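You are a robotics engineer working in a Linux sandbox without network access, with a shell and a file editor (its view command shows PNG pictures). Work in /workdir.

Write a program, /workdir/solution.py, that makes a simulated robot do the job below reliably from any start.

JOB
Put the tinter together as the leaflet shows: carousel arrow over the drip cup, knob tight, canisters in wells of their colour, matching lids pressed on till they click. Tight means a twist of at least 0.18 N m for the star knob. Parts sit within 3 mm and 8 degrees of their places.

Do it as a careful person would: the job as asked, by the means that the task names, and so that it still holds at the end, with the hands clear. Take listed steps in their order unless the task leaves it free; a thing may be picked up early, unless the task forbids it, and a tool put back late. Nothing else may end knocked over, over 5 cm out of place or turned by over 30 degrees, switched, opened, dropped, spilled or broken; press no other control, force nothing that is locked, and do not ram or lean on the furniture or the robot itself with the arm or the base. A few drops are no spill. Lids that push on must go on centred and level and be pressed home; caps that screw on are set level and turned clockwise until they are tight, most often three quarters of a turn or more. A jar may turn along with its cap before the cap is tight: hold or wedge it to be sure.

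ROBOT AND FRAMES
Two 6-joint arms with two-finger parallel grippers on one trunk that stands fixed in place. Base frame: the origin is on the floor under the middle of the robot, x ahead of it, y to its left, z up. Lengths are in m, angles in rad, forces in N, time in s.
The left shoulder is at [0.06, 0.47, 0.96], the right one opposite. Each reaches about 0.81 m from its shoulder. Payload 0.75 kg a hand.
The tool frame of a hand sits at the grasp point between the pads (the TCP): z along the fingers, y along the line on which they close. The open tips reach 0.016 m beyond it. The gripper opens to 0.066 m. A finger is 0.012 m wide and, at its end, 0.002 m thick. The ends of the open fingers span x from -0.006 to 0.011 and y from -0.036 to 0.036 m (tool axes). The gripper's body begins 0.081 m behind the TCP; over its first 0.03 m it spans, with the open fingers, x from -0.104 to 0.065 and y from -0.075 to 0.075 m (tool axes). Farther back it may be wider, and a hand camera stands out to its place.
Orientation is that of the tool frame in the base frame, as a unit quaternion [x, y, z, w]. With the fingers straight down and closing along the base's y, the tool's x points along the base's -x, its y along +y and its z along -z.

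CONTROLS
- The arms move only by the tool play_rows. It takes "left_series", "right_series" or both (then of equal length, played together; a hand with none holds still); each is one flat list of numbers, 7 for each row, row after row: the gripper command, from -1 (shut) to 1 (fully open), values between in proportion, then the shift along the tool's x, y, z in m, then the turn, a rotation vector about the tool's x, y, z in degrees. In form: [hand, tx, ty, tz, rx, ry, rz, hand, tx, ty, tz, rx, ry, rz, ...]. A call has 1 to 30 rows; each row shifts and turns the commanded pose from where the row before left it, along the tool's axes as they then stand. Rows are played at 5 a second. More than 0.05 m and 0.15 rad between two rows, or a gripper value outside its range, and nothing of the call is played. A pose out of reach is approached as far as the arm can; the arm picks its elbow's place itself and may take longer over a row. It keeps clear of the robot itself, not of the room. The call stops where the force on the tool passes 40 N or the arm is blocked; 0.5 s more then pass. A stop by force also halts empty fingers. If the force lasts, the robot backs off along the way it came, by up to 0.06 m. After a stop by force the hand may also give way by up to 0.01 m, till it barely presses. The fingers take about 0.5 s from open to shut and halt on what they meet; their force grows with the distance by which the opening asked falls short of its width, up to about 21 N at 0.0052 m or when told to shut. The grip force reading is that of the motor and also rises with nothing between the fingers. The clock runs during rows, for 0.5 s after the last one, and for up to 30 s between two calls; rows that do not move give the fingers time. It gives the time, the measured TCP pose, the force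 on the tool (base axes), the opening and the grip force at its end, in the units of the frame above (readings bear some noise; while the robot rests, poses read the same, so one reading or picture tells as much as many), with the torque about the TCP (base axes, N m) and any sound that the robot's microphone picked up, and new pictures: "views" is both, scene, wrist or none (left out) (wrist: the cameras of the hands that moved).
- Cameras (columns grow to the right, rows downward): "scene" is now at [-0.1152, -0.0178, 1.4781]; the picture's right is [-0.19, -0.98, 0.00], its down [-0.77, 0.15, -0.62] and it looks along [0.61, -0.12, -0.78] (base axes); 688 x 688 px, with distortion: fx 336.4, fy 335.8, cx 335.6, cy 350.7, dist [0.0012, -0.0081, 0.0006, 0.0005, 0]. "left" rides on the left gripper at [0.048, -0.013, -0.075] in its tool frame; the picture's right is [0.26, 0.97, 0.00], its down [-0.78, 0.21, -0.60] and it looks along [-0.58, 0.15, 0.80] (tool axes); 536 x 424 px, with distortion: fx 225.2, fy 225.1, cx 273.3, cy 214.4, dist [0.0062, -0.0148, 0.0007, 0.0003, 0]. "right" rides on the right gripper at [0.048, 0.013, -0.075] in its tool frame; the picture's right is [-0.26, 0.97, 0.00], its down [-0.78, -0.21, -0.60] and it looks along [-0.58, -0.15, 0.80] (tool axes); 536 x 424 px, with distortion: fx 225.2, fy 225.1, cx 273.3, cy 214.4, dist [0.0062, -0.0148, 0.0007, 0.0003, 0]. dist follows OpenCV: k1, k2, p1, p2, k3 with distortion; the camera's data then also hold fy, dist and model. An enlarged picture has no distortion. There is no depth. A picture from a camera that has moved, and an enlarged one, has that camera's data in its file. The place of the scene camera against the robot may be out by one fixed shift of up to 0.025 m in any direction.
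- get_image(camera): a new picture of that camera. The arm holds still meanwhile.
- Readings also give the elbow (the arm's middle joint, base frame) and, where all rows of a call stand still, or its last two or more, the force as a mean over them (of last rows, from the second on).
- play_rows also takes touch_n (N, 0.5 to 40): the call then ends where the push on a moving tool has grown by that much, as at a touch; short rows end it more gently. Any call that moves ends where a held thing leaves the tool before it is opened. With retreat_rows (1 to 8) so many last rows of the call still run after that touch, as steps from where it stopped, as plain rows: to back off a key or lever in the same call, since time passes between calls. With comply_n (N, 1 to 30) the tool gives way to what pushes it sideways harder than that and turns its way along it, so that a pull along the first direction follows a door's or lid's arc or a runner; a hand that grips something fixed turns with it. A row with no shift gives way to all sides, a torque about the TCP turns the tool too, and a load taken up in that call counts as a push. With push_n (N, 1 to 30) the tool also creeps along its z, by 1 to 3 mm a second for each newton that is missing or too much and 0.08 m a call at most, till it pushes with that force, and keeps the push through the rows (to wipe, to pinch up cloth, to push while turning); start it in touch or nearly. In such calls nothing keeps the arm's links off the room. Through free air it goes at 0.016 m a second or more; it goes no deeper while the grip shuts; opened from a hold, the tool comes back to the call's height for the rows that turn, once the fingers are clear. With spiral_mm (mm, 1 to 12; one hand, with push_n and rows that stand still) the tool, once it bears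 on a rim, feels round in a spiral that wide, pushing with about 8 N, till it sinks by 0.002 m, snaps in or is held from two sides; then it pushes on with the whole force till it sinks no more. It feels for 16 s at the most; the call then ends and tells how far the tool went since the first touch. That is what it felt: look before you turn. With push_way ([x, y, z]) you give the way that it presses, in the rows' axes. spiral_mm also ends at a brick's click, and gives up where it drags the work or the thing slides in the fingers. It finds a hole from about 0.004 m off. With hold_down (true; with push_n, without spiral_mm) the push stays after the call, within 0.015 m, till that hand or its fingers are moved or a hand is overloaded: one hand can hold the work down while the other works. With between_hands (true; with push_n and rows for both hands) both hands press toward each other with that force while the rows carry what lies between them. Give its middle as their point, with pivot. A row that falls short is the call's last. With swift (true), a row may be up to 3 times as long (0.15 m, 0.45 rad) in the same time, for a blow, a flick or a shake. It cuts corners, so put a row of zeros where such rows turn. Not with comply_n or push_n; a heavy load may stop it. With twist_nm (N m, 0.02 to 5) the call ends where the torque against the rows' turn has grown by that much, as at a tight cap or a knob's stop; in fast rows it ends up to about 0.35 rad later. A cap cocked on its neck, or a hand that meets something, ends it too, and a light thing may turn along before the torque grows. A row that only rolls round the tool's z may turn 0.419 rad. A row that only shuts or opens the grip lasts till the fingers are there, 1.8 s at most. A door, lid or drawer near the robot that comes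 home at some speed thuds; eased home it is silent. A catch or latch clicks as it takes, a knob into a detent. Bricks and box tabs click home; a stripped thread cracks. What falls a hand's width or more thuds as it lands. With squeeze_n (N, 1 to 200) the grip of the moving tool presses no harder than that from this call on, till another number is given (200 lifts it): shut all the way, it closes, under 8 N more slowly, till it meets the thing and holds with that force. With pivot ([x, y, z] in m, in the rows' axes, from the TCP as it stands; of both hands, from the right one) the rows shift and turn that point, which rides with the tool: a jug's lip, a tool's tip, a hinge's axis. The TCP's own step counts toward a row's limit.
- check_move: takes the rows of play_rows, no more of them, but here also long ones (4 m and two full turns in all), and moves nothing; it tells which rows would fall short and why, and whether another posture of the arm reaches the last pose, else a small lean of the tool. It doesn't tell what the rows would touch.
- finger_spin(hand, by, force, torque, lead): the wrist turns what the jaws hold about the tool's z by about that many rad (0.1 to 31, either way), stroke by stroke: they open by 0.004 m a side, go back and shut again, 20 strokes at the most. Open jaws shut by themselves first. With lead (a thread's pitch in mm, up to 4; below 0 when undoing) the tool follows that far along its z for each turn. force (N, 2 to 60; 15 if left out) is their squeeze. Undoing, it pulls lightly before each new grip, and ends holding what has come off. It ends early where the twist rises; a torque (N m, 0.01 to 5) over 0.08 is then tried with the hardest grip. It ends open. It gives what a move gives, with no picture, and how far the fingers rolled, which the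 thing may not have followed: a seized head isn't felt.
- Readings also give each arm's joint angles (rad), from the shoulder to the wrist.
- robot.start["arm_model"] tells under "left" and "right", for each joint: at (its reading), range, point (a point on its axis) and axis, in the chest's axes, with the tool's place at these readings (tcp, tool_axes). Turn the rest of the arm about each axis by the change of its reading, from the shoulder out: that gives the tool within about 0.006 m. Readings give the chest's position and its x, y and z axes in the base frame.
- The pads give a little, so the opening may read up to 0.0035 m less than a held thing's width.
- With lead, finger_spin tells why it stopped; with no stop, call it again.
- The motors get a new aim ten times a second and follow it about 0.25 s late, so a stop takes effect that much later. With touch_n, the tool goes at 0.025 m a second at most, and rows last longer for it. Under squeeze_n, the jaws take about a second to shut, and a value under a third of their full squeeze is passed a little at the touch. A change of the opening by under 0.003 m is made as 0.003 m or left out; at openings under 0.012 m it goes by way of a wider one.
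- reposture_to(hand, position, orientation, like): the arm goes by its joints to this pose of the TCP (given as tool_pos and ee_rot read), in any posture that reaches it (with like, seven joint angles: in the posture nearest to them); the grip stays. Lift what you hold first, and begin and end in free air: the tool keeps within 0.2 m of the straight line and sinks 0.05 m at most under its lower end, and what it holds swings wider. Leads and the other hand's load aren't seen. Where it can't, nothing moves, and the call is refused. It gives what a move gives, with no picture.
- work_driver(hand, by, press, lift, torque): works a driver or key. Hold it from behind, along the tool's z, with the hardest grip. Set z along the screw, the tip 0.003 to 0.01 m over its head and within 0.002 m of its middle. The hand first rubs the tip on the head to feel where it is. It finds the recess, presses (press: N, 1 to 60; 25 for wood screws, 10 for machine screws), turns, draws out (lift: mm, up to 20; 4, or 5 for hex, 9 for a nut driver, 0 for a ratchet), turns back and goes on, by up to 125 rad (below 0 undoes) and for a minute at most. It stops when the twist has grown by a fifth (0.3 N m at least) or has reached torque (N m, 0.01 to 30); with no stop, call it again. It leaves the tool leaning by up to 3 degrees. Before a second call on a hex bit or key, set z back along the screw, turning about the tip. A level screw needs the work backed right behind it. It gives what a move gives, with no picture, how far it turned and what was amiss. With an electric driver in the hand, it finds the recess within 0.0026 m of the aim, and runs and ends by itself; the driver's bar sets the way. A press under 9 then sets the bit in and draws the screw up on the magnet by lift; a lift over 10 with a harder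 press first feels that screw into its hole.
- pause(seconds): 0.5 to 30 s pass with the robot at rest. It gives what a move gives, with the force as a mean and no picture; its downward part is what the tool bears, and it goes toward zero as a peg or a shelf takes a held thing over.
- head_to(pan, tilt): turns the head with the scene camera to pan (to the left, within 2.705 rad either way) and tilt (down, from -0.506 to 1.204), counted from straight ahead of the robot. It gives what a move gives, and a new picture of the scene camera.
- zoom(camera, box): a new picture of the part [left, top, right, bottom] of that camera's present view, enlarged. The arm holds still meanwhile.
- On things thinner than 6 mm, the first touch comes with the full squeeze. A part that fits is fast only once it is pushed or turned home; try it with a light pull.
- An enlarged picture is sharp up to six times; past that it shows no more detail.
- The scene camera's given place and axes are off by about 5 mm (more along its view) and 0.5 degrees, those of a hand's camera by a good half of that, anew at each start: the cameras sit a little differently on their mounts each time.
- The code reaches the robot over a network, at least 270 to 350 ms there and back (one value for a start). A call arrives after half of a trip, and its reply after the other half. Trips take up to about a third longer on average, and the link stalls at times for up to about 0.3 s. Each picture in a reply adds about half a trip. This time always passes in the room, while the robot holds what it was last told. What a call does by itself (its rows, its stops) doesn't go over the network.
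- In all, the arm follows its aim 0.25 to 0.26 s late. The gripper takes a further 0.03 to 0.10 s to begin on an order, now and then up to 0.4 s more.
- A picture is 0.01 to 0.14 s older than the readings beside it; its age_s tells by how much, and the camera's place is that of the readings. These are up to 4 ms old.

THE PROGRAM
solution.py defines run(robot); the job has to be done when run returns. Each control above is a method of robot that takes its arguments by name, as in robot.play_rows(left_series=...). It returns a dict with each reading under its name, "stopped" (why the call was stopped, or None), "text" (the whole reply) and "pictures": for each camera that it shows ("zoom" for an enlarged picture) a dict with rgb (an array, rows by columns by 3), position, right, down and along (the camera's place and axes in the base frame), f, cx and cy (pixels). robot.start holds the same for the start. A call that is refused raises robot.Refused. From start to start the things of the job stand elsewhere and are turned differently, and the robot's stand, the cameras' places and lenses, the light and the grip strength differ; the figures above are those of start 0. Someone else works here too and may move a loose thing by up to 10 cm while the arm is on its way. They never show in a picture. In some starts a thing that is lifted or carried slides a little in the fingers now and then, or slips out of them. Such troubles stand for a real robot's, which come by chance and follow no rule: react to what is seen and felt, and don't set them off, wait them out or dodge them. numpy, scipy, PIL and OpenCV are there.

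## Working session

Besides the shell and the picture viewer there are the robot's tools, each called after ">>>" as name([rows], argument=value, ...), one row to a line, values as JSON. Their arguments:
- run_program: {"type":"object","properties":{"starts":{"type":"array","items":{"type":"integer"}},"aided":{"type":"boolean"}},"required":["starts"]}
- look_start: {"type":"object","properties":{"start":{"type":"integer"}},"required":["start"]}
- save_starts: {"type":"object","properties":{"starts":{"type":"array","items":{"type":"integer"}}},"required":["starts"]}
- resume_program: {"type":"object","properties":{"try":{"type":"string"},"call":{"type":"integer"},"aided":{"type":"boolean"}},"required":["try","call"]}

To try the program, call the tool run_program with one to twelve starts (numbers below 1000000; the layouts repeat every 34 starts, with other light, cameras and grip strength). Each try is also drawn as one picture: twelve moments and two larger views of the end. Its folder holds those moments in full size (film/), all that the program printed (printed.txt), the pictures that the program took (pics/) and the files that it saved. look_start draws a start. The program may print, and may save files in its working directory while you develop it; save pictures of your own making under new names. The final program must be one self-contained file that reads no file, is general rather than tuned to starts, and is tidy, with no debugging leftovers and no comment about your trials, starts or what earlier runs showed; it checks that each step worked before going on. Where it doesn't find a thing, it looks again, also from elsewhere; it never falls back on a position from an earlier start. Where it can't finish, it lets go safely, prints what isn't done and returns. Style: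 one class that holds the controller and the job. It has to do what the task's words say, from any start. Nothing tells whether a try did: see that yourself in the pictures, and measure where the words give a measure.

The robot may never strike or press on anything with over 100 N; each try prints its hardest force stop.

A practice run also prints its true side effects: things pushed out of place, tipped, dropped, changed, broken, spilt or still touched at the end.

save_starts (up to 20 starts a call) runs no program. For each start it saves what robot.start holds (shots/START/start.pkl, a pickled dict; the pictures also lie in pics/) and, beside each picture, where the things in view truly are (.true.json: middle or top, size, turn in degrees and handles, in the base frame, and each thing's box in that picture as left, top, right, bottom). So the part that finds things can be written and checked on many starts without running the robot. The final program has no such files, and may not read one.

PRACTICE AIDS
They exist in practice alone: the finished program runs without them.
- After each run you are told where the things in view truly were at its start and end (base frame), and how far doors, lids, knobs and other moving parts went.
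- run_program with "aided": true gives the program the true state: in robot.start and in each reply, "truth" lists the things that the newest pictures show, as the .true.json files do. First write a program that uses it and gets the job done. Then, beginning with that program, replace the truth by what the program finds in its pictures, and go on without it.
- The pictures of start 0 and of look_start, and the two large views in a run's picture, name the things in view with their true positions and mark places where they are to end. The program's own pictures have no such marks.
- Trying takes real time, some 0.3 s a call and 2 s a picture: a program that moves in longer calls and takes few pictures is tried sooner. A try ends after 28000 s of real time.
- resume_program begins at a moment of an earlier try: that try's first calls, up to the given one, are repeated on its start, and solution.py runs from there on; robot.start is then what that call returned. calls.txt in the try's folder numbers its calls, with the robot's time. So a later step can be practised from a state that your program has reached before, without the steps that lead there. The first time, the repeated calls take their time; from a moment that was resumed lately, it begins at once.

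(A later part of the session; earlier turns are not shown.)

View /tmp/m.png

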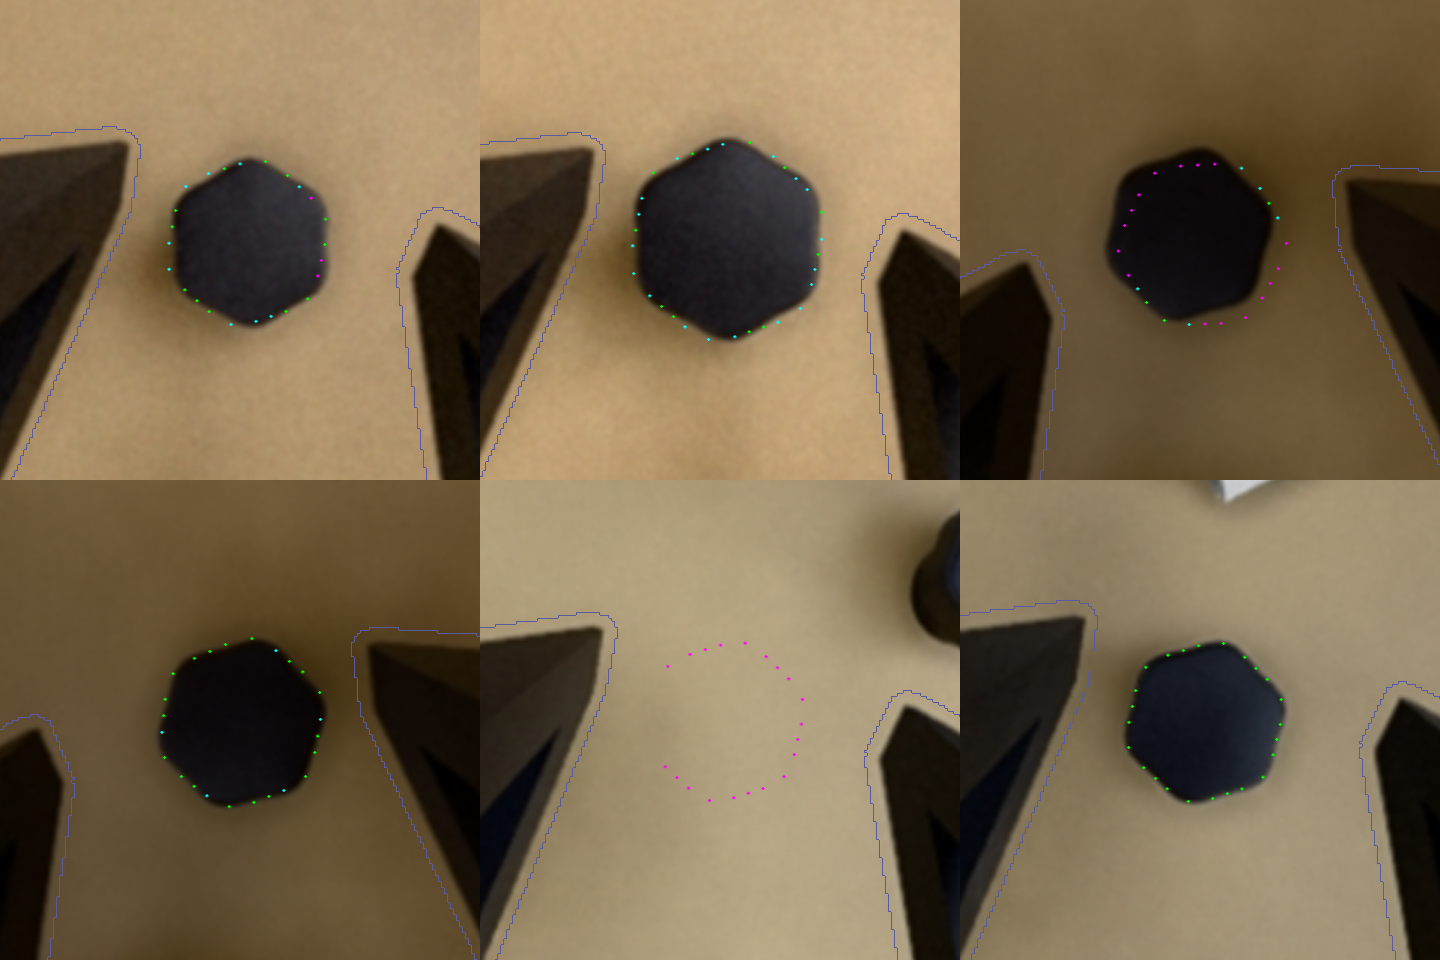

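```bash
cd /workdir && wc -l src/*.py && cat src/a_head.py src/b_shapes.py
```

```text
  108 src/a_head.py
  165 src/b_shapes.py
  285 src/c_vision.py
  253 src/d_search.py
  146 src/e_arm.py
  111 src/f_plan.py
  328 src/g_robot.py
  397 src/h_job.py
 1793 total
"""Assembles the carousel tinter.

The scene camera maps the table by fitting edge models of the parts to its pictures. Each part is
taken with a leaning hand whose camera looks straight down past the fingers; that camera measures
the held part against its seat, so the arm's own errors drop out.
"""
from contextlib import suppress
from itertools import combinations, islice, product
from types import SimpleNamespace as Record

import cv2
import numpy as np
from scipy.linalg import block_diag
from scipy.ndimage import distance_transform_edt
from scipy.spatial import ConvexHull
from scipy.spatial.transform import Rotation

MM = 1e-3
DEG = np.pi / 180
TABLE_Z = 0.74
UP = np.array([0.0, 0.0, 1.0])
HEADINGS = np.arange(0, 360, 10) * DEG


# ---------------------------------------------------------------- poses

def pose(position=(0, 0, 0), turn=None):
    """4 x 4 pose from a position and a rotation matrix."""
    out = np.eye(4)
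    out[:3, 3] = position
    if turn is not None:
        out[:3, :3] = turn
    return out


def rotation(vector):
    return cv2.Rodrigues(np.asarray(vector, float))[0]


def about_y(angle):
    c, s = np.cos(angle), np.sin(angle)
    return np.array([[c, 0, s], [0, 1, 0], [-s, 0, c]])


def about_z(angle):
    c, s = np.cos(angle), np.sin(angle)
    return np.array([[c, -s, 0], [s, c, 0], [0, 0, 1]])


def rotation_vector(matrix):
    return Rotation.from_matrix(matrix[:3, :3]).as_rotvec()


def upright(position, yaw=0.0):
    return pose(position, about_z(yaw))


def inverse(frame):
    return pose(-frame[:3, :3].T @ frame[:3, 3], frame[:3, :3].T)


def carry(frame, points):
    return np.asarray(points) @ frame[:3, :3].T + frame[:3, 3]


def nudged(frame, step, pivot=None):
    """The pose turned by step[3:] about the pivot (its own origin by default), shifted by step[:3]."""
    pivot = frame[:3, 3] if pivot is None else pivot
    turn = rotation(step[3:])
    return pose(pivot + turn @ (frame[:3, 3] - pivot) + step[:3], turn @ frame[:3, :3])


def shifted(frame, shift):
    return pose(frame[:3, 3] + shift, frame[:3, :3])


def step_between(start, goal):
    """The step for which nudged(start, step) is the goal."""
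    return np.r_[goal[:3, 3] - start[:3, 3], rotation_vector(goal[:3, :3] @ start[:3, :3].T)]


def stands(frame):
    return frame[2, 2] > 0.9


def lies(frame):
    return abs(frame[2, 2]) < 0.5


def roll_of(frame):
    """How far a lying frame is rolled about its z from where its x points down."""
    return np.arctan2(frame[2, 1], -frame[2, 0])


def wrapped(angle, period=2 * np.pi):
    return (angle + period / 2) % period - period / 2


def spread(x, y, z, roll, pitch, yaw, axes=np.eye(3), lever=np.zeros(3)):
    """Root of a pose's covariance, from standard deviations in mm and degrees along the axes.

    The lever leads from the point about which it may turn to its origin."""
    root = block_diag(axes, axes) * [x * MM, y * MM, z * MM, roll * DEG, pitch * DEG, yaw * DEG]
    root[:3] += np.cross(root[3:].T, lever).T
    return root


FIXED = spread(0, 0, 0, 0, 0, 0)

# ---------------------------------------------------------------- shapes of the parts (mm)

PAINT = {
    'table': (176, 147, 102), 'base': (108, 124, 130), 'disc': (47, 46, 46), 'black': (26, 20, 15),
    'white': (236, 228, 212), 'orange': (243, 118, 28), 'brass': (160, 115, 25), 'steel': (150, 145, 140),
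    'rod': (136, 110, 66), 'wood': (190, 148, 80), 'screw': (100, 88, 82), 'bore': (10, 9, 9),
    'shaded': (155, 144, 120), 'mirror': (98, 76, 40), 'paper': (215, 210, 195),
    'red': (192, 30, 12), 'green': (28, 124, 54), 'blue': (18, 80, 168), 'yellow': (242, 188, 12)}
WELL_ANGLES = {'green': 45 * DEG, 'red': 135 * DEG, 'blue': -45 * DEG, 'yellow': -135 * DEG}
TURN_PERIOD = {'canister': 360 * DEG, 'stirrer': 180 * DEG, 'knob': 60 * DEG}
WELL_RADIUS, BARREL_OFFSET, RING_OFFSET = 60.0, 36.0, -90.0


def lathe(*profile, at=(0, 0), gap=(0, 0)):
    """A turned solid. Each (radius, height, paint, shade) also colours the face up to the next one;
    gap is the direction and half width of a sector that is left out."""
    return 'lathe', profile, at, gap


def prism(corners, bottom, top, paint, shade=0.7):
    """A convex upright prism, corners anticlockwise; shade is that of its sides."""
    return 'prism', np.array(corners, float), (bottom, top), (paint, shade)


def block(corners, paint):
    """The convex solid round these corners."""
    return 'block', np.array(corners, float), None, paint


def oblong(x0, x1, y0, y1, angle=0.0):
    return np.array([(x0, y0), (x1, y0), (x1, y1), (x0, y1)]) @ rotation(UP * angle)[:2, :2].T


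def shape(*solids):
    """Tables of faces and edges, in metres, for ray casting and edge matching."""
    faces, colours, circles, prisms, lines = [], [], [], [], []
    for kind, outline, where, more in solids:
        if kind == 'lathe':
            sector = [np.cos(more[0]), np.sin(more[0]), np.cos(more[1]) if more[1] else 2.0]
            circles += [[*np.array([*where, r, z]) * MM, *sector] for r, z, *_ in outline if r]
            for (r0, z0, paint, shade), (r1, z1, *_) in zip(outline, outline[1:]):
                faces.append([*np.array([*where, r0, z0, r1, z1]) * MM, *sector])
                colours.append(np.array(PAINT[paint]) * shade)
            continue
        if kind == 'block':
            hull = ConvexHull(outline * MM)
            prisms.append((hull.equations[:, :3], -hull.equations[:, 3], np.tile(PAINT[more], (hull.nsimplex, 1))))
            lines += [outline[list(pair)] * MM for pair in {p for s in hull.simplices for p in combinations(sorted(s), 2)}]
            continue
        low, high = (np.c_[outline, np.full(len(outline), z)] * MM for z in where)
        normals = np.cross(np.roll(low, -1, 0) - low, UP)
        normals = np.vstack([normals / np.linalg.norm(normals, axis=1)[:, None], UP, -UP])
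        offsets = np.sum(normals * np.vstack([low, high[0], low[0]]), 1)
        prisms.append((normals, offsets, np.outer([more[1]] * len(low) + [1, more[1]], PAINT[more[0]])))
        lines += list(zip(high, np.roll(high, -1, 0)))
        if where[1] - where[0] > 1:
            lines += list(zip(low, np.roll(low, -1, 0))) + list(zip(low, high))
    circles, lines = np.array(circles).reshape(-1, 7), np.array(lines).reshape(-1, 2, 3)
    rims = np.vstack([circles[:, [0, 1, 3]] + np.outer(circles[:, 2], way) for way in ((1, 1, 0), (-1, -1, 0))])
    extent = np.vstack([rims, lines.reshape(-1, 3)])
    low, high = extent.min(0), extent.max(0)
    return Record(faces=np.array(faces).reshape(-1, 9), colours=np.array(colours).reshape(-1, 3), circles=circles,
                  prisms=prisms, lines=lines, middle=(low + high) / 2, half=(high - low) / 2,
                  reach=np.linalg.norm(high - low) / 2)


def carousel_solids():
    yield lathe((0, 0, 'disc', .6), (114, 0, 'disc', .55), (114, 6, 'disc', 1), (18, 6, 'disc', .55),
                (18, 34, 'disc', 1.1), (8.4, 34, 'bore', 1), (8.4, 0))
    yield prism([(-82, 13.3), (-108, 0), (-82, -13.3)], 6, 6.2, 'white')
    for paint, angle in WELL_ANGLES.items():
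        at = WELL_RADIUS * np.array([np.cos(angle), np.sin(angle)])
        yield lathe((27, 6, paint, .7), (27, 17, paint, 1), (23.3, 17, paint, .7), (23.3, 6), at=at, gap=(angle, 42 * DEG))
        yield lathe((23.3, 6.4, paint, .85), (0, 6.4), at=at)
        for y0, y1 in ((11, 13.8), (-13.8, -11)):
            yield prism(oblong(90, 103, y0, y1, angle), 6, 17, paint, 0.85)


def base_solids():
    yield prism(oblong(-124.7, 69.8, -64.8, 64.8), 0, 6, 'base', 0.8)
    yield lathe((32, 6, 'base', 1.1), (22.6, 22, 'base', .85), (22.6, 64, 'base', .6), (45, 64, 'base', .9),
                (45, 70, 'base', 1), (8, 70, 'bore', 2), (8, 105.8, 'bore', 2), (6, 108, 'bore', 2),
                (3.8, 108, 'bore', 2), (3.8, 125, 'shaded', 1), (0, 125))
    yield lathe((26.7, 6, 'base', .65), (26.7, 12.7, 'base', 1.12), (23.2, 12.7, 'base', .65), (23.2, 8, 'base', 1), (0, 8), at=(RING_OFFSET, 0))
    yield lathe((3.5, 70, 'steel', .55), (3.5, 76.6, 'steel', 1.3), (0, 76.6), at=(-33, 0))
    for at in oblong(-113, 59, -53, 53):
        yield lathe((3.6, 6.3, 'screw', 1), (0, 6.3), at=at)


def canister_solids(paint, foot, barrel):
    yield lathe((0, 0, foot, .85), (23, 0, foot, 1), (23, 25.6, paint, .8), (23, 57.4, 'white', .88),
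                (23, 73.8, 'white', 1), (20.4, 73.8, 'shaded', .65), (20.4, 4, 'shaded', .17), (0, 4))
    yield lathe((0, 0, barrel, 1), (9.8, 0, barrel, 1), (9.8, 58, 'steel', 1), (6.9, 58, 'bore', 1), (6.9, 3, 'bore', 1),
                (0, 3), at=(BARREL_OFFSET, 0))


FINGER = np.array([(-1, 0, 16.8), (8.9, 0, 16.8), (8.9, 2, 16.8), (-1, 2, 16.8), (20.2, 25.7, -39), (19, 5.4, -36),
                   (-26.2, 7, -54), (-26.2, 28, -54)])
KNUCKLE = np.array([(19, 5, -36), (20.2, 26, -39), (28, 27, -46), (28, 5, -46), (28, 29, -68), (28, 4, -68),
                    (-26.2, 6.5, -54), (-26.2, 4, -68), (-26.2, 29, -68)])
LID = [(6.1, 3, .6), (9.1, 0, 1), (18.5, 0, .6), (19.8, 2.5, .6), (19.8, 6, .65), (24, 6, .7), (24, 16, 1), (6.1, 16, .4), (6.1, 3, .4)]
STAR = [(16.3 * np.cos(a * DEG), 16.3 * np.sin(a * DEG)) for k in range(0, 360, 60) for a in (k - 7, k + 7)]
SHAPES = {
    'base': shape(*base_solids()),
    'carousel': shape(*carousel_solids()),
    'cup': shape(lathe((0, 0, 'white', 1), (22.8, 0, 'white', .85), (22.8, 32, 'white', 1), (20.4, 32, 'white', .55),
                       (20.4, 4.5, 'white', .35), (0, 4.5))),
    'spacer': shape(lathe((8.3, 0, 'brass', .5), (15, 0, 'brass', .6), (15, 9, 'brass', 1), (8.3, 9, 'brass', .6), (8.3, 0))),
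    'knob': shape(lathe((0, 0, 'black', 1), (12.4, 0, 'black', 1), (12.4, 16)), prism(STAR, 16, 27.4, 'black', 1)),
    'stirrer': shape(lathe((0, 0, 'black', 1), (19.4, 0, 'black', 1), (19.4, 4.4, 'black', 1), (5, 4.4, 'black', 1),
                           (5, 105, 'black', 1), (2.5, 108, 'black', 1), (0, 108)),
                     prism(oblong(-16.6, 16.6, -1.5, 1.5), 4.4, 44, 'black', 1)),
    'plunger': shape(lathe((0, 0, 'rod', 1), (6.4, 0, 'rod', 1), (6.4, 88.5, 'orange', .7), (9.4, 88.5, 'orange', .9),
                           (9.4, 104.2, 'orange', 1), (7.7, 106, 'orange', 1), (0, 106))),
    'finger': shape(block(FINGER, 'black')),
    'other finger': shape(block(FINGER * [1, -1, 1], 'black')),
    'leaflet': shape(block([(x, y, z) for y in (-210, 210) for x, z in ((0, 0), (151, 264), (156, 261), (5, 0))], 'paper')),
    'rack': shape(prism(oblong(-18, 18, -102.4, 102.4), 0, 30, 'wood', 0.7))}
for _paint in WELL_ANGLES:
    SHAPES[_paint + ' canister'] = shape(*canister_solids(_paint, 'shaded', 'mirror'))
    SHAPES[f'fallen {_paint} canister'] = shape(*canister_solids(_paint, 'white', 'screw'))
    SHAPES[_paint + ' lid'] = shape(lathe(*((r, z, _paint, shade) for r, z, shade in LID)))


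def handling(height, width, mouths, period=None, weight=0.2):
    """How a kind of part is taken (mm, N): the height and width at which it is gripped, the heights over its seat at
    which it has to enter something, and the turn after which it looks the same to the fingers (None if it is round)."""
    return Record(height=height * MM, width=width * MM, mouths=np.array(mouths) * MM, period=period, weight=weight)


HANDLING = {
    'cup': handling(22, 45.6, [4.7]), 'carousel': handling(26, 36, [55, 36, 6.6], 360 * DEG, weight=3.7),
    'spacer': handling(9, 30, [21, 4]), 'knob': handling(22, 31.6, [4.6]),
    'canister': handling(67, 46, [10.6], 360 * DEG, weight=0.7), 'stirrer': handling(97, 10, [70]),
    'lid': handling(11, 48, [41, 2.6]), 'plunger': handling(97, 18.8, [55])}
MID_SHAFT = handling(55, 10, [70])


def body(name, frame):
    """A thing on the map; its own token makes it equal to itself alone."""
    thing = Record(token=object(), name=name, kind=name.split()[-1], seat=None, fast=False, seen=0, support=0.0,
                   missed=False, excused=False)
    settle(thing, frame)
    return thing


def settle(thing, frame):
    """Gives a thing its pose, with the looks that go with it and its usual grip."""
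    thing.pose, thing.handling = frame, HANDLING.get(thing.kind)
    thing.shape = SHAPES.get(thing.name if stands(frame) else 'fallen ' + thing.name, SHAPES[thing.name])


def lying(foot, middle, slope=0.0, roll=0.0):
    """A part on its side: the height of its foot and the way to its middle (mm), its axis' slope and its roll about that."""
    return pose(np.array([-middle, 0, foot]) * MM, about_y((90 - slope) * DEG) @ about_z(roll * DEG))


def flipped(height):
    return pose(height * MM * UP, about_y(np.pi))


FALLEN = {'cup': [lying(22.8, 16), flipped(32)], 'spacer': [lying(15, 4.5)], 'knob': [lying(12.3, 14, 8), flipped(27.4)],
          'canister': [lying(23, 37, roll=180), flipped(73.8)], 'lid': [lying(24, 8), flipped(16)],
          'stirrer': [lying(19.8, 54, -8.2, 50), lying(19.4, 54, 1.5, 50)], 'plunger': [lying(6.4, 53, 1.9)]}
```

```bash
cd /workdir && cat src/h_job.py | head -420
```

```text
    # ---- planning

    def places_for(self, part, seat, leans=None):
        """For each arm, the ways to hold the part at the seat."""
        frame = pose_of(seat)
        obstacles = [thing for thing in self.things if thing is not part] + [body(part.name, frame)]
        if leans is None:
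            leans = LEANS if stands(part.pose) else ANY_LEAN if lies(frame) else np.r_[-LEANS[1:], LEANS]
        return {arm.name: grasps_at(arm, part, frame, seat.depth + HOVER, obstacles, leans) for arm in self.arms}

    def takes(self, parts):
        """For each arm and part, the ways to take it."""
        return [(arm, part, grasps_at(arm, part, part.pose, LIFT, self.things, LEANS if stands(part.pose) else ANY_LEAN))
                for arm in self.arms for part in parts]

    def free_spots(self, part, radius, near=WAYSIDE):
        """A few places on the table with this much room for the part, the nearest first."""
        spots = table_spots(0.02, (0.3, 0.7), (-0.5, 0.45))
        others, chosen = [thing for thing in self.things if thing is not part], []
        if part.kind != 'carousel':
            others += finished_top(self.named('base')[0])[:1]
        for spot in spots[np.argsort(np.linalg.norm(spots[:, :2] - near, axis=1))]:
            if len(chosen) < 5 and all(np.linalg.norm(spot - other) > 0.05 for other in chosen):
                if gaps_to(others, np.array([[*spot + z * UP, radius] for z in (0.005, 0.07)]))[:-2].min() > 0:
                    chosen.append(spot)
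        return chosen

    def waysides(self, part):
        """Seats where the part can stand for a while; a plunger stands only in a barrel."""
        if part.kind == 'plunger':
            taken = [other.seat.host for other in self.named('plunger') if other.seat]
            return [seat_on(host, 'plunger', wayside=True) for host in self.things if host.kind == 'canister' and host not in taken]
        return [seat_at(upright(spot)) for spot in self.free_spots(part, footprint(part) + 0.02)]

    @staticmethod
    def moves(takes, puts, seat, extra=0.0):
        """The best move to the seat for each of the takes that has one."""
        pairs = [best_pair(ways, puts[arm.name], part.handling.period) for arm, part, ways in takes]
        return [Record(cost=cost + extra, take=take, put=put, arm=arm, part=part, seat=seat)
                for (cost, take, put), (arm, part, _) in zip(pairs, takes) if cost + extra < np.inf]

    def plan(self, parts, seat):
        """Moves toward the seat for one of these like parts; by way of a wayside if no one grasp serves well."""
        takes = self.takes(parts)
        if not any(len(ways) for _, _, ways in takes):
            return []
        part, period = parts[0], parts[0].handling.period
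        puts = self.places_for(part, seat)
        moves = self.moves(takes, {name: ways[ways[:, 1] >= 0] for name, ways in puts.items()}, seat)
        if cheapest(moves).cost > 9:
            for wayside in self.waysides(part):
                stops = self.places_for(part, wayside)
                for turn in HEADINGS if period else [0]:
                    turned = {name: ways - turn * np.eye(9)[2] for name, ways in stops.items()}
                    onward = min(best_pair(turned[name], puts[name], period)[0] for name in puts)
                    stop = Record(**{**vars(wayside), 'local': wayside.local @ upright([0, 0, 0], turn)})
                    moves += self.moves(takes, turned, stop, 3 + (onward if stands(part.pose) else min(onward, 8)))
        if cheapest(moves).cost > 25 and not stands(part.pose):
            moves += self.plan_laying(part, takes)
        return moves

    def plan_laying(self, part, takes):
        """Moves that lay a fallen part down elsewhere, turned so that it can be stood up from there."""
        moves, rest = [], FALLEN[part.kind][0]
        rest = rest @ upright([0, 0, 0], roll_of(part.pose) - roll_of(rest))
        for spot, yaw in product(self.free_spots(part, part.shape.reach + 0.03, (0.4, 0))[:2], HEADINGS[::3]):
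            stop = seat_at(upright(spot, yaw) @ rest)
            onward = min(ways[:, 0].min(initial=np.inf) for ways in self.places_for(part, stop, STEEP_LEANS).values())
            if onward < 8:
                moves += self.moves(takes, self.places_for(part, stop), stop, 20 + 2 * onward)
        return moves

    def plan_aside(self, part, near=WAYSIDE):
        """Moves that stand a part out of the way, as near to this place as there is room."""
        takes, stops = self.takes([part]), [seat_at(upright(spot)) for spot in self.free_spots(part, footprint(part) + 0.045, near)]
        return [move for stop in stops for move in self.moves(takes, self.places_for(part, stop), stop)]

    def plan_room(self, hemmed):
        """Moves that take away the nearest loose neighbour of a part that no hand can get at."""
        middle = carry(hemmed.pose, hemmed.shape.middle)
        gaps = [(np.linalg.norm(part.pose[:2, 3] - middle[:2]), part) for part in self.things
                if is_loose(part) and stands(part.pose) and part.kind != 'plunger' and part is not hemmed]
        for gap, part in sorted(gaps, key=lambda pair: pair[0]):
            if gap < 0.15 and (moves := self.plan_aside(part)):
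                return moves
        return []

    def plan_strokes(self, knob):
        """The arm, the first grasp and the angle of the best stroke for turning the knob."""
        options = []
        for arm in self.arms:
            ways = grasps_at(arm, knob, knob.pose, LIFT, self.things, np.r_[-LEANS[2:], LEANS[2:]])
            for way in ways:
                last, cost = way, way[0]
                for angle in HEADINGS[1:13]:
                    onward = ways[(ways[:, 1] == way[1]) & (np.abs(wrapped(ways[:, 2] - way[2] + angle)) < DEG)
                                  & (np.abs(ways[:, 3:] - last[3:]).max(1) < 0.45)]
                    if not len(onward):
                        break
                    last, cost = onward[0], max(cost, onward[0, 0])
                    options.append((cost + 8 / angle, arm, way, angle))
        if not options:
            raise RuntimeError('no hand can turn the knob')
        return min(options, key=lambda option: option[0])[1:]

    def in_the_way(self):
        """A loose part that the finished carousel would hit or leave out of reach, if there is one."""
        top = finished_top(self.named('base')[0])
        for part in self.things:
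            gap = np.linalg.norm(part.pose[:2, 3] - top[0].pose[:2, 3]) - footprint(top[0]) - footprint(part)
            if is_loose(part) and part.kind not in ('carousel', 'plunger') and gap < 0.06:
                costs = [grasps_at(arm, part, part.pose, LIFT, self.things + top)[:, 0].min(initial=99) for arm in self.arms]
                if gap < 0.012 or min(costs) > 3:
                    return part
        return None

    # ---- taking and putting

    def expect_order(self):
        for thing in self.things:
            if thing.missed:
                raise RuntimeError(f'the {thing.name} seems to have been moved')

    def approach(self, arm, part, tool, like, opening):
        """Brings the open hand down to the part, to the pose that tool() gives, looking on the way."""
        self.park(self.other(arm))
        self.travel(arm, nearest(readings_for(arm, shifted(tool(), LIFT * UP)), like))
        self.set_jaws(arm, opening)
        for heights in ([0.022], [0.008, 0]):
            self.look(arm)
            if part.seat is None and part.seen > 8 and part.support < 0.25:
                self.doubted.append(part)
                self.forget(part)
                raise RuntimeError(f'the {part.name} is not where it was')
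            self.expect_order()
            self.glide(arm, *(shifted(tool(), height * UP) for height in heights), pace=0.012)

    def take(self, arm, part, way):
        """Grips the part and lifts it."""
        data = part.handling

        def grasp():
            tool = part.pose @ grasp_on(part, *way[1:3])
            tips = carry(tool, [FINGER[k] * MM + [0, side * (data.width + JAW_ROOM) / 2, 0] for k in (0, 1) for side in (1, -1)])
            return shifted(tool, max(TABLE_Z - tips[:, 2].min(), 0) * UP)

        self.approach(arm, part, grasp, way[3:], data.width + JAW_ROOM)
        self.set_jaws(arm, 0, squeeze_n=200)
        self.say('  width %.1f' % (arm.width * 1e3), 'miss', step_between(grasp(), arm.tool) * 1e3, int(part.seen), part.support)  # dev
        if abs(arm.width - data.width) > 5 * MM:
            raise RuntimeError(f'the fingers missed the {part.name}')
        grip = inverse(arm.tool) @ part.pose
        arm.held, arm.grip = part, shifted(grip, [0, -carry(grip, data.height * UP)[1], 0])
        home = part.seat or seat_at(part.pose, RACK_DEPTH * (part.kind == 'plunger' and stands(part.pose)))
        arm.home, part.seat, self.sounds = (home, 0, way[3:]), None, ''
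        self.look(arm)
        self.glide(arm, shifted(arm.tool, 0.01 * UP), shifted(arm.tool, max(LIFT, home.depth + HOVER) * UP), pace=0.012)
        self.look(arm)

    def put(self, arm, seat, turn, like):
        """Brings the held part to the seat, lowers it in stage by stage and lets go."""
        part = arm.held

        def frame():
            return pose_of(seat) @ upright([0, 0, 0], turn)

        def over(height, aside=0.0):
            return shifted(frame(), height * UP + aside) @ inverse(arm.grip)

        def offset():
            return part.pose[:3, 3] - frame()[:3, 3]

        self.travel(arm, nearest(readings_for(arm, over(seat.depth + HOVER)), like))
        self.look(arm)
        if seat is not arm.home[0]:
            self.expect_order()
        self.glide(arm, over(seat.depth + 8 * MM), pace=8 * MM)
        self.look(arm)
        for mouth in seat.mouths:
            self.enter(arm, mouth, over, offset)
        for push in (3, 6):
            self.glide(arm, over(min(offset()[2], 8 * MM)), over(0), pace=6 * MM, free=False, push=push)
            self.look(arm)
            self.say('  seen', step_between(frame(), part.pose) * 1e3)  # dev
            if offset()[2] < 2.5 * MM:
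                break
        if offset()[2] > 12 * MM:
            raise RuntimeError(f'the {part.name} does not go home')
        self.let_go(arm, seat, frame())

    def enter(self, arm, mouth, over, offset):
        """Lowers the held part through a mouth. Where it catches, it is lifted and aimed at the likeliest place
        that is left, allowing for how far off the arm tends to land."""
        spots = np.mgrid[-14:15, -14:15, 0:1].reshape(3, -1).T * 0.25 * MM
        belief, aside, misses = np.exp(-np.linalg.norm(spots, axis=1) / (0.6 * MM)), np.zeros(3), []
        for attempt in range(16):
            if attempt or offset()[2] > mouth + 12 * MM:
                self.glide(arm, over(mouth + 6 * MM, aside), pace=8 * MM, free=False)
                self.look(arm)
            self.say('  above', mouth * 1e3, offset() * 1e3, aside * 1e3)  # dev
            self.glide(arm, over(mouth + 2 * MM, aside), over(mouth - 6 * MM, aside), pace=3 * MM, free=False)
            self.look(arm)
            self.say('  PECK', arm.held.name, mouth * 1e3, attempt, offset() * 1e3)  # dev
            if offset()[2] < max(mouth - 3 * MM, mouth / 2) + min(0.3 * attempt, 1.2) * MM:
                return
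            landed = offset() * [1, 1, 0]
            misses.append(landed - aside)
            belief *= 1 - 0.85 * np.exp(-np.sum((spots - landed) ** 2, 1) / (0.7 * MM) ** 2)
            aside = spots[belief.argmax()] - np.sum(misses, 0) / (len(misses) + 0.5)
        raise RuntimeError(f'the {arm.held.name} does not go into its place')

    def let_go(self, arm, seat, frame):
        """Opens the hand, lifts it clear and checks that the part has stayed; the black parts show too little for that."""
        part = arm.held
        self.glide(arm, arm.tool, free=False)
        arm.held, part.seat = None, seat if seat.host else None
        settle(part, frame)
        self.set_jaws(arm, part.handling.width + JAW_ROOM)
        self.glide(arm, shifted(arm.tool, 0.01 * UP), shifted(arm.tool, LIFT * UP), pace=0.012)
        self.look(arm, part)
        miss, part.pose = step_between(frame, part.pose), frame
        self.say('  left', miss * 1e3, int(part.seen), part.support)  # dev
        if part.kind not in ('knob', 'stirrer') and seat.host:
            if part.seen > 8 and (part.support < 0.25 or miss[2] > 4.5 * MM):
                part.seat = seat_on(seat.host, part.name, wayside=True)
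                raise RuntimeError(f'the {part.name} does not sit in its place')
            part.pose = nudged(frame, miss * [1, 1, 0, 0, 0, 1])

    def make(self, moves):
        """Makes the cheapest of the moves."""
        if not moves:
            raise RuntimeError('no hand can bring the part to its place')
        move = cheapest(moves)
        self.say(move.part.name, move.arm.name, 'lean/heading', move.take[1:3] / DEG, move.put[2] / DEG, 'cost', move.take[0], move.put[0], move.seat.local[:3, 2:].T * [[1], [1e3]] if move.seat.wayside else 'final')  # dev
        self.take(move.arm, move.part, move.take)
        self.put(move.arm, move.seat, move.put[2] - move.take[2], move.put[3:])

    # ---- fastening

    def tighten(self, knob):
        """Turns the knob clockwise, stroke by stroke, till the pads slip on it at well over the twist that is asked."""
        arm, way, angle = self.plan_strokes(knob)
        self.say('strokes', arm.name, way[1:3] / DEG, angle / DEG, way[0], way[3:])  # dev
        axes, spacer, twists = knob.pose[:3, :3], self.named('spacer')[0], self.twists

        def grasp(turn=0.0):
            return pose(knob.pose[:3, 3], axes) @ grasp_on(knob, way[1], way[2] - turn)

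        def gap():
            return knob.pose[2, 3] - spacer.pose[2, 3] - 2 * spacer.shape.half[2]

        self.approach(arm, knob, grasp, way[3:], knob.handling.width + JAW_ROOM)
        turns = np.linspace(0, angle, int(angle / 0.12) + 2)
        for _ in range(int(20 * np.pi / angle)):
            self.set_jaws(arm, 0, squeeze_n=25)
            if abs(arm.width - knob.handling.width) > 5 * MM:
                raise RuntimeError('the fingers missed the knob')
            reply = self.glide(arm, *map(grasp, turns[1:]), free=False, push=1)
            twists.append(reply[arm.name + '_wrist_torque'][2])
            self.say('stroke', len(twists), arm.width * 1e3, reply[arm.name + '_grasp_force'], step_between(grasp(angle), arm.tool) * 1e3, 'T', np.array(reply[arm.name + '_wrist_torque']) * 100, self.heard(reply))  # dev
            knob.pose = shifted(knob.pose, -min(angle / (2 * np.pi) * KNOB_PITCH, gap()) * UP)
            self.set_jaws(arm, 40 * MM)
            self.glide(arm, *map(grasp, turns[-2::-1]))
            if len(twists) > 4 and min(twists[-2:]) > np.median(twists) + 0.2:
                break
        else:
            raise RuntimeError('the knob does not get tight')
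        self.glide(arm, shifted(arm.tool, 0.01 * UP), shifted(arm.tool, LIFT * UP), pace=0.012)
        self.say('  gap', gap() * 1e3)  # dev
        knob.pose, knob.fast = shifted(knob.pose, -gap() * UP), True

    def press_home(self, lid):
        """Presses the lid with a fingertip on each side of the stirrer, harder each time, till it is heard to snap."""
        ways = [(way[0] + np.abs(way[3:] - arm.joints).sum(), arm, way) for arm, _, ways in self.takes([lid]) for way in ways]
        if not ways:
            raise RuntimeError(f'no hand can press the {lid.name}')
        _, arm, way = min(ways, key=lambda option: option[0])
        axes = lid.pose[:3, :3] @ leaning(way[2], way[1])

        def tips(height):
            return pose(lid.pose[:3, 3] + (2 * lid.shape.half[2] + height) * UP - axes @ FINGERTIP, axes)

        self.approach(arm, lid, lambda: tips(5 * MM), way[3:], 20 * MM)
        for force in (25, 34, 44, 56, 70, 85):
            self.press(arm, tips(0), force)
            lid.fast = 'snap' in self.sounds or 'click' in self.sounds
            if lid.fast:
                break
        self.glide(arm, tips(10 * MM), tips(LIFT), pace=0.012)
        if not lid.fast:
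            lid.seat = seat_on(lid.seat.host, lid.name, wayside=True)
            raise RuntimeError(f'the {lid.name} does not click')
        lid.pose = shifted(lid.pose, -LID_SNAP * UP)

    # ---- the job

    def fitted(self, name, host):
        """The part of this name that sits on the host, if there is one."""
        return next((part for part in self.named(name) if not is_loose(part) and part.seat.host.name == host), None)

    def done(self, name, host):
        part = self.fitted(name, host)
        if name == 'knob' and part and self.cfg.get('loose'):  # dev
            return True  # dev
        return part is not None and (part.fast or part.kind not in ('knob', 'lid'))

    def advance(self, name, host):
        """Makes one move toward having a part of this name fitted to the host."""
        if part := self.fitted(name, host):
            return (self.tighten if name == 'knob' else self.press_home)(part)
        parts = [part for part in self.named(name) if is_loose(part)]
        if not parts or not self.named(host):
            raise RuntimeError(f'the {host if parts else name} is not to be seen')
        seat = seat_on(self.named(host)[0], name)
        moves = self.plan([part for part in parts if stands(part.pose)], seat)
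        for part, grip in product(parts, [HANDLING[parts[0].kind]] + [MID_SHAFT] * (name == 'stirrer')):
            if not moves and not stands(part.pose):
                part.handling = grip
                moves = self.plan([part], seat)
        if name == 'carousel' and moves and not cheapest(moves).seat.wayside and (part := self.in_the_way()):
            moves = self.plan_aside(part, part.pose[:2, 3])
        return self.make(moves or self.plan_room(parts[0]))

    def withdraw(self, arm):
        """After a mishap: puts back what the hand holds, or failing that lets it go where it is, and lifts the hand clear."""
        if arm.held:
            try:
                self.swing(arm, self.raised(arm, arm.joints, arm.held.handling.mouths[0] + HOVER))
                self.put(arm, *arm.home)
            except RuntimeError as mishap:
                print(f'While putting it back: {mishap}.')
                self.say('MISHAP', 'in withdrawing', mishap)  # dev
                if arm.held:
                    self.forget(arm.held)
                arm.held = None
        if not arm.parked:
            self.set_jaws(arm, arm.width + JAW_ROOM)
            self.swing(arm, self.raised(arm, arm.joints, LIFT))

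    def work_through(self, step):
        """Fits the parts of one step of the leaflet. After a mishap it maps the table anew and goes on with the next."""
        self.doubted, trouble, mishaps, searches = [], False, 0, 0
        for _ in range(14 + 6 * len(step)):
            if mishaps > 8 + 2 * len(step):
                break
            try:
                if trouble:
                    for arm in self.arms:
                        self.withdraw(arm)
                    self.survey()
                trouble, left = False, self.undone([step])
                self.checkpoint(0)  # dev
                if not left:
                    return
                name, host = left[mishaps % len(left)]
                for needed in (host, name):
                    if len(self.named(needed)) < STOCK[needed] and searches < 3:
                        self.scout(needed)
                        searches += len(self.named(needed)) < STOCK[needed]
                self.advance(name, host)
            except RuntimeError as mishap:
                print(f'Trouble: {mishap}.')
                self.say('MISHAP', mishap)  # dev
                trouble, mishaps = True, mishaps + 1
        raise RuntimeError(f'the {step[0][0].split()[-1]} step could not be finished')

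    def prepare(self):
        self.survey()
        for arm in self.arms:
            self.find_camera(arm)

    def undone(self, steps=STEPS):
        return [(name, host) for step in steps for name, host in step if not self.done(name, host)]

    def assemble(self):
        """Works through the leaflet, checks the result with the hands clear and makes good what has come undone."""
        try:
            self.prepare()
            for _ in range(3):
                for step in STEPS:
                    self.work_through(step)
                self.survey()
                if not self.undone():
                    print('The tinter is assembled.')
                    return
        except (RuntimeError, self.robot.Refused) as trouble:
            print(f'Giving up: {trouble}.')
        for arm in self.arms:
            with suppress(RuntimeError, self.robot.Refused):
                self.withdraw(arm)
                self.park(arm)
        print('Not done:', ', '.join(f'{name} on the {host}' for name, host in self.undone()))


def run(robot):
    Assembler(robot).assemble()
```

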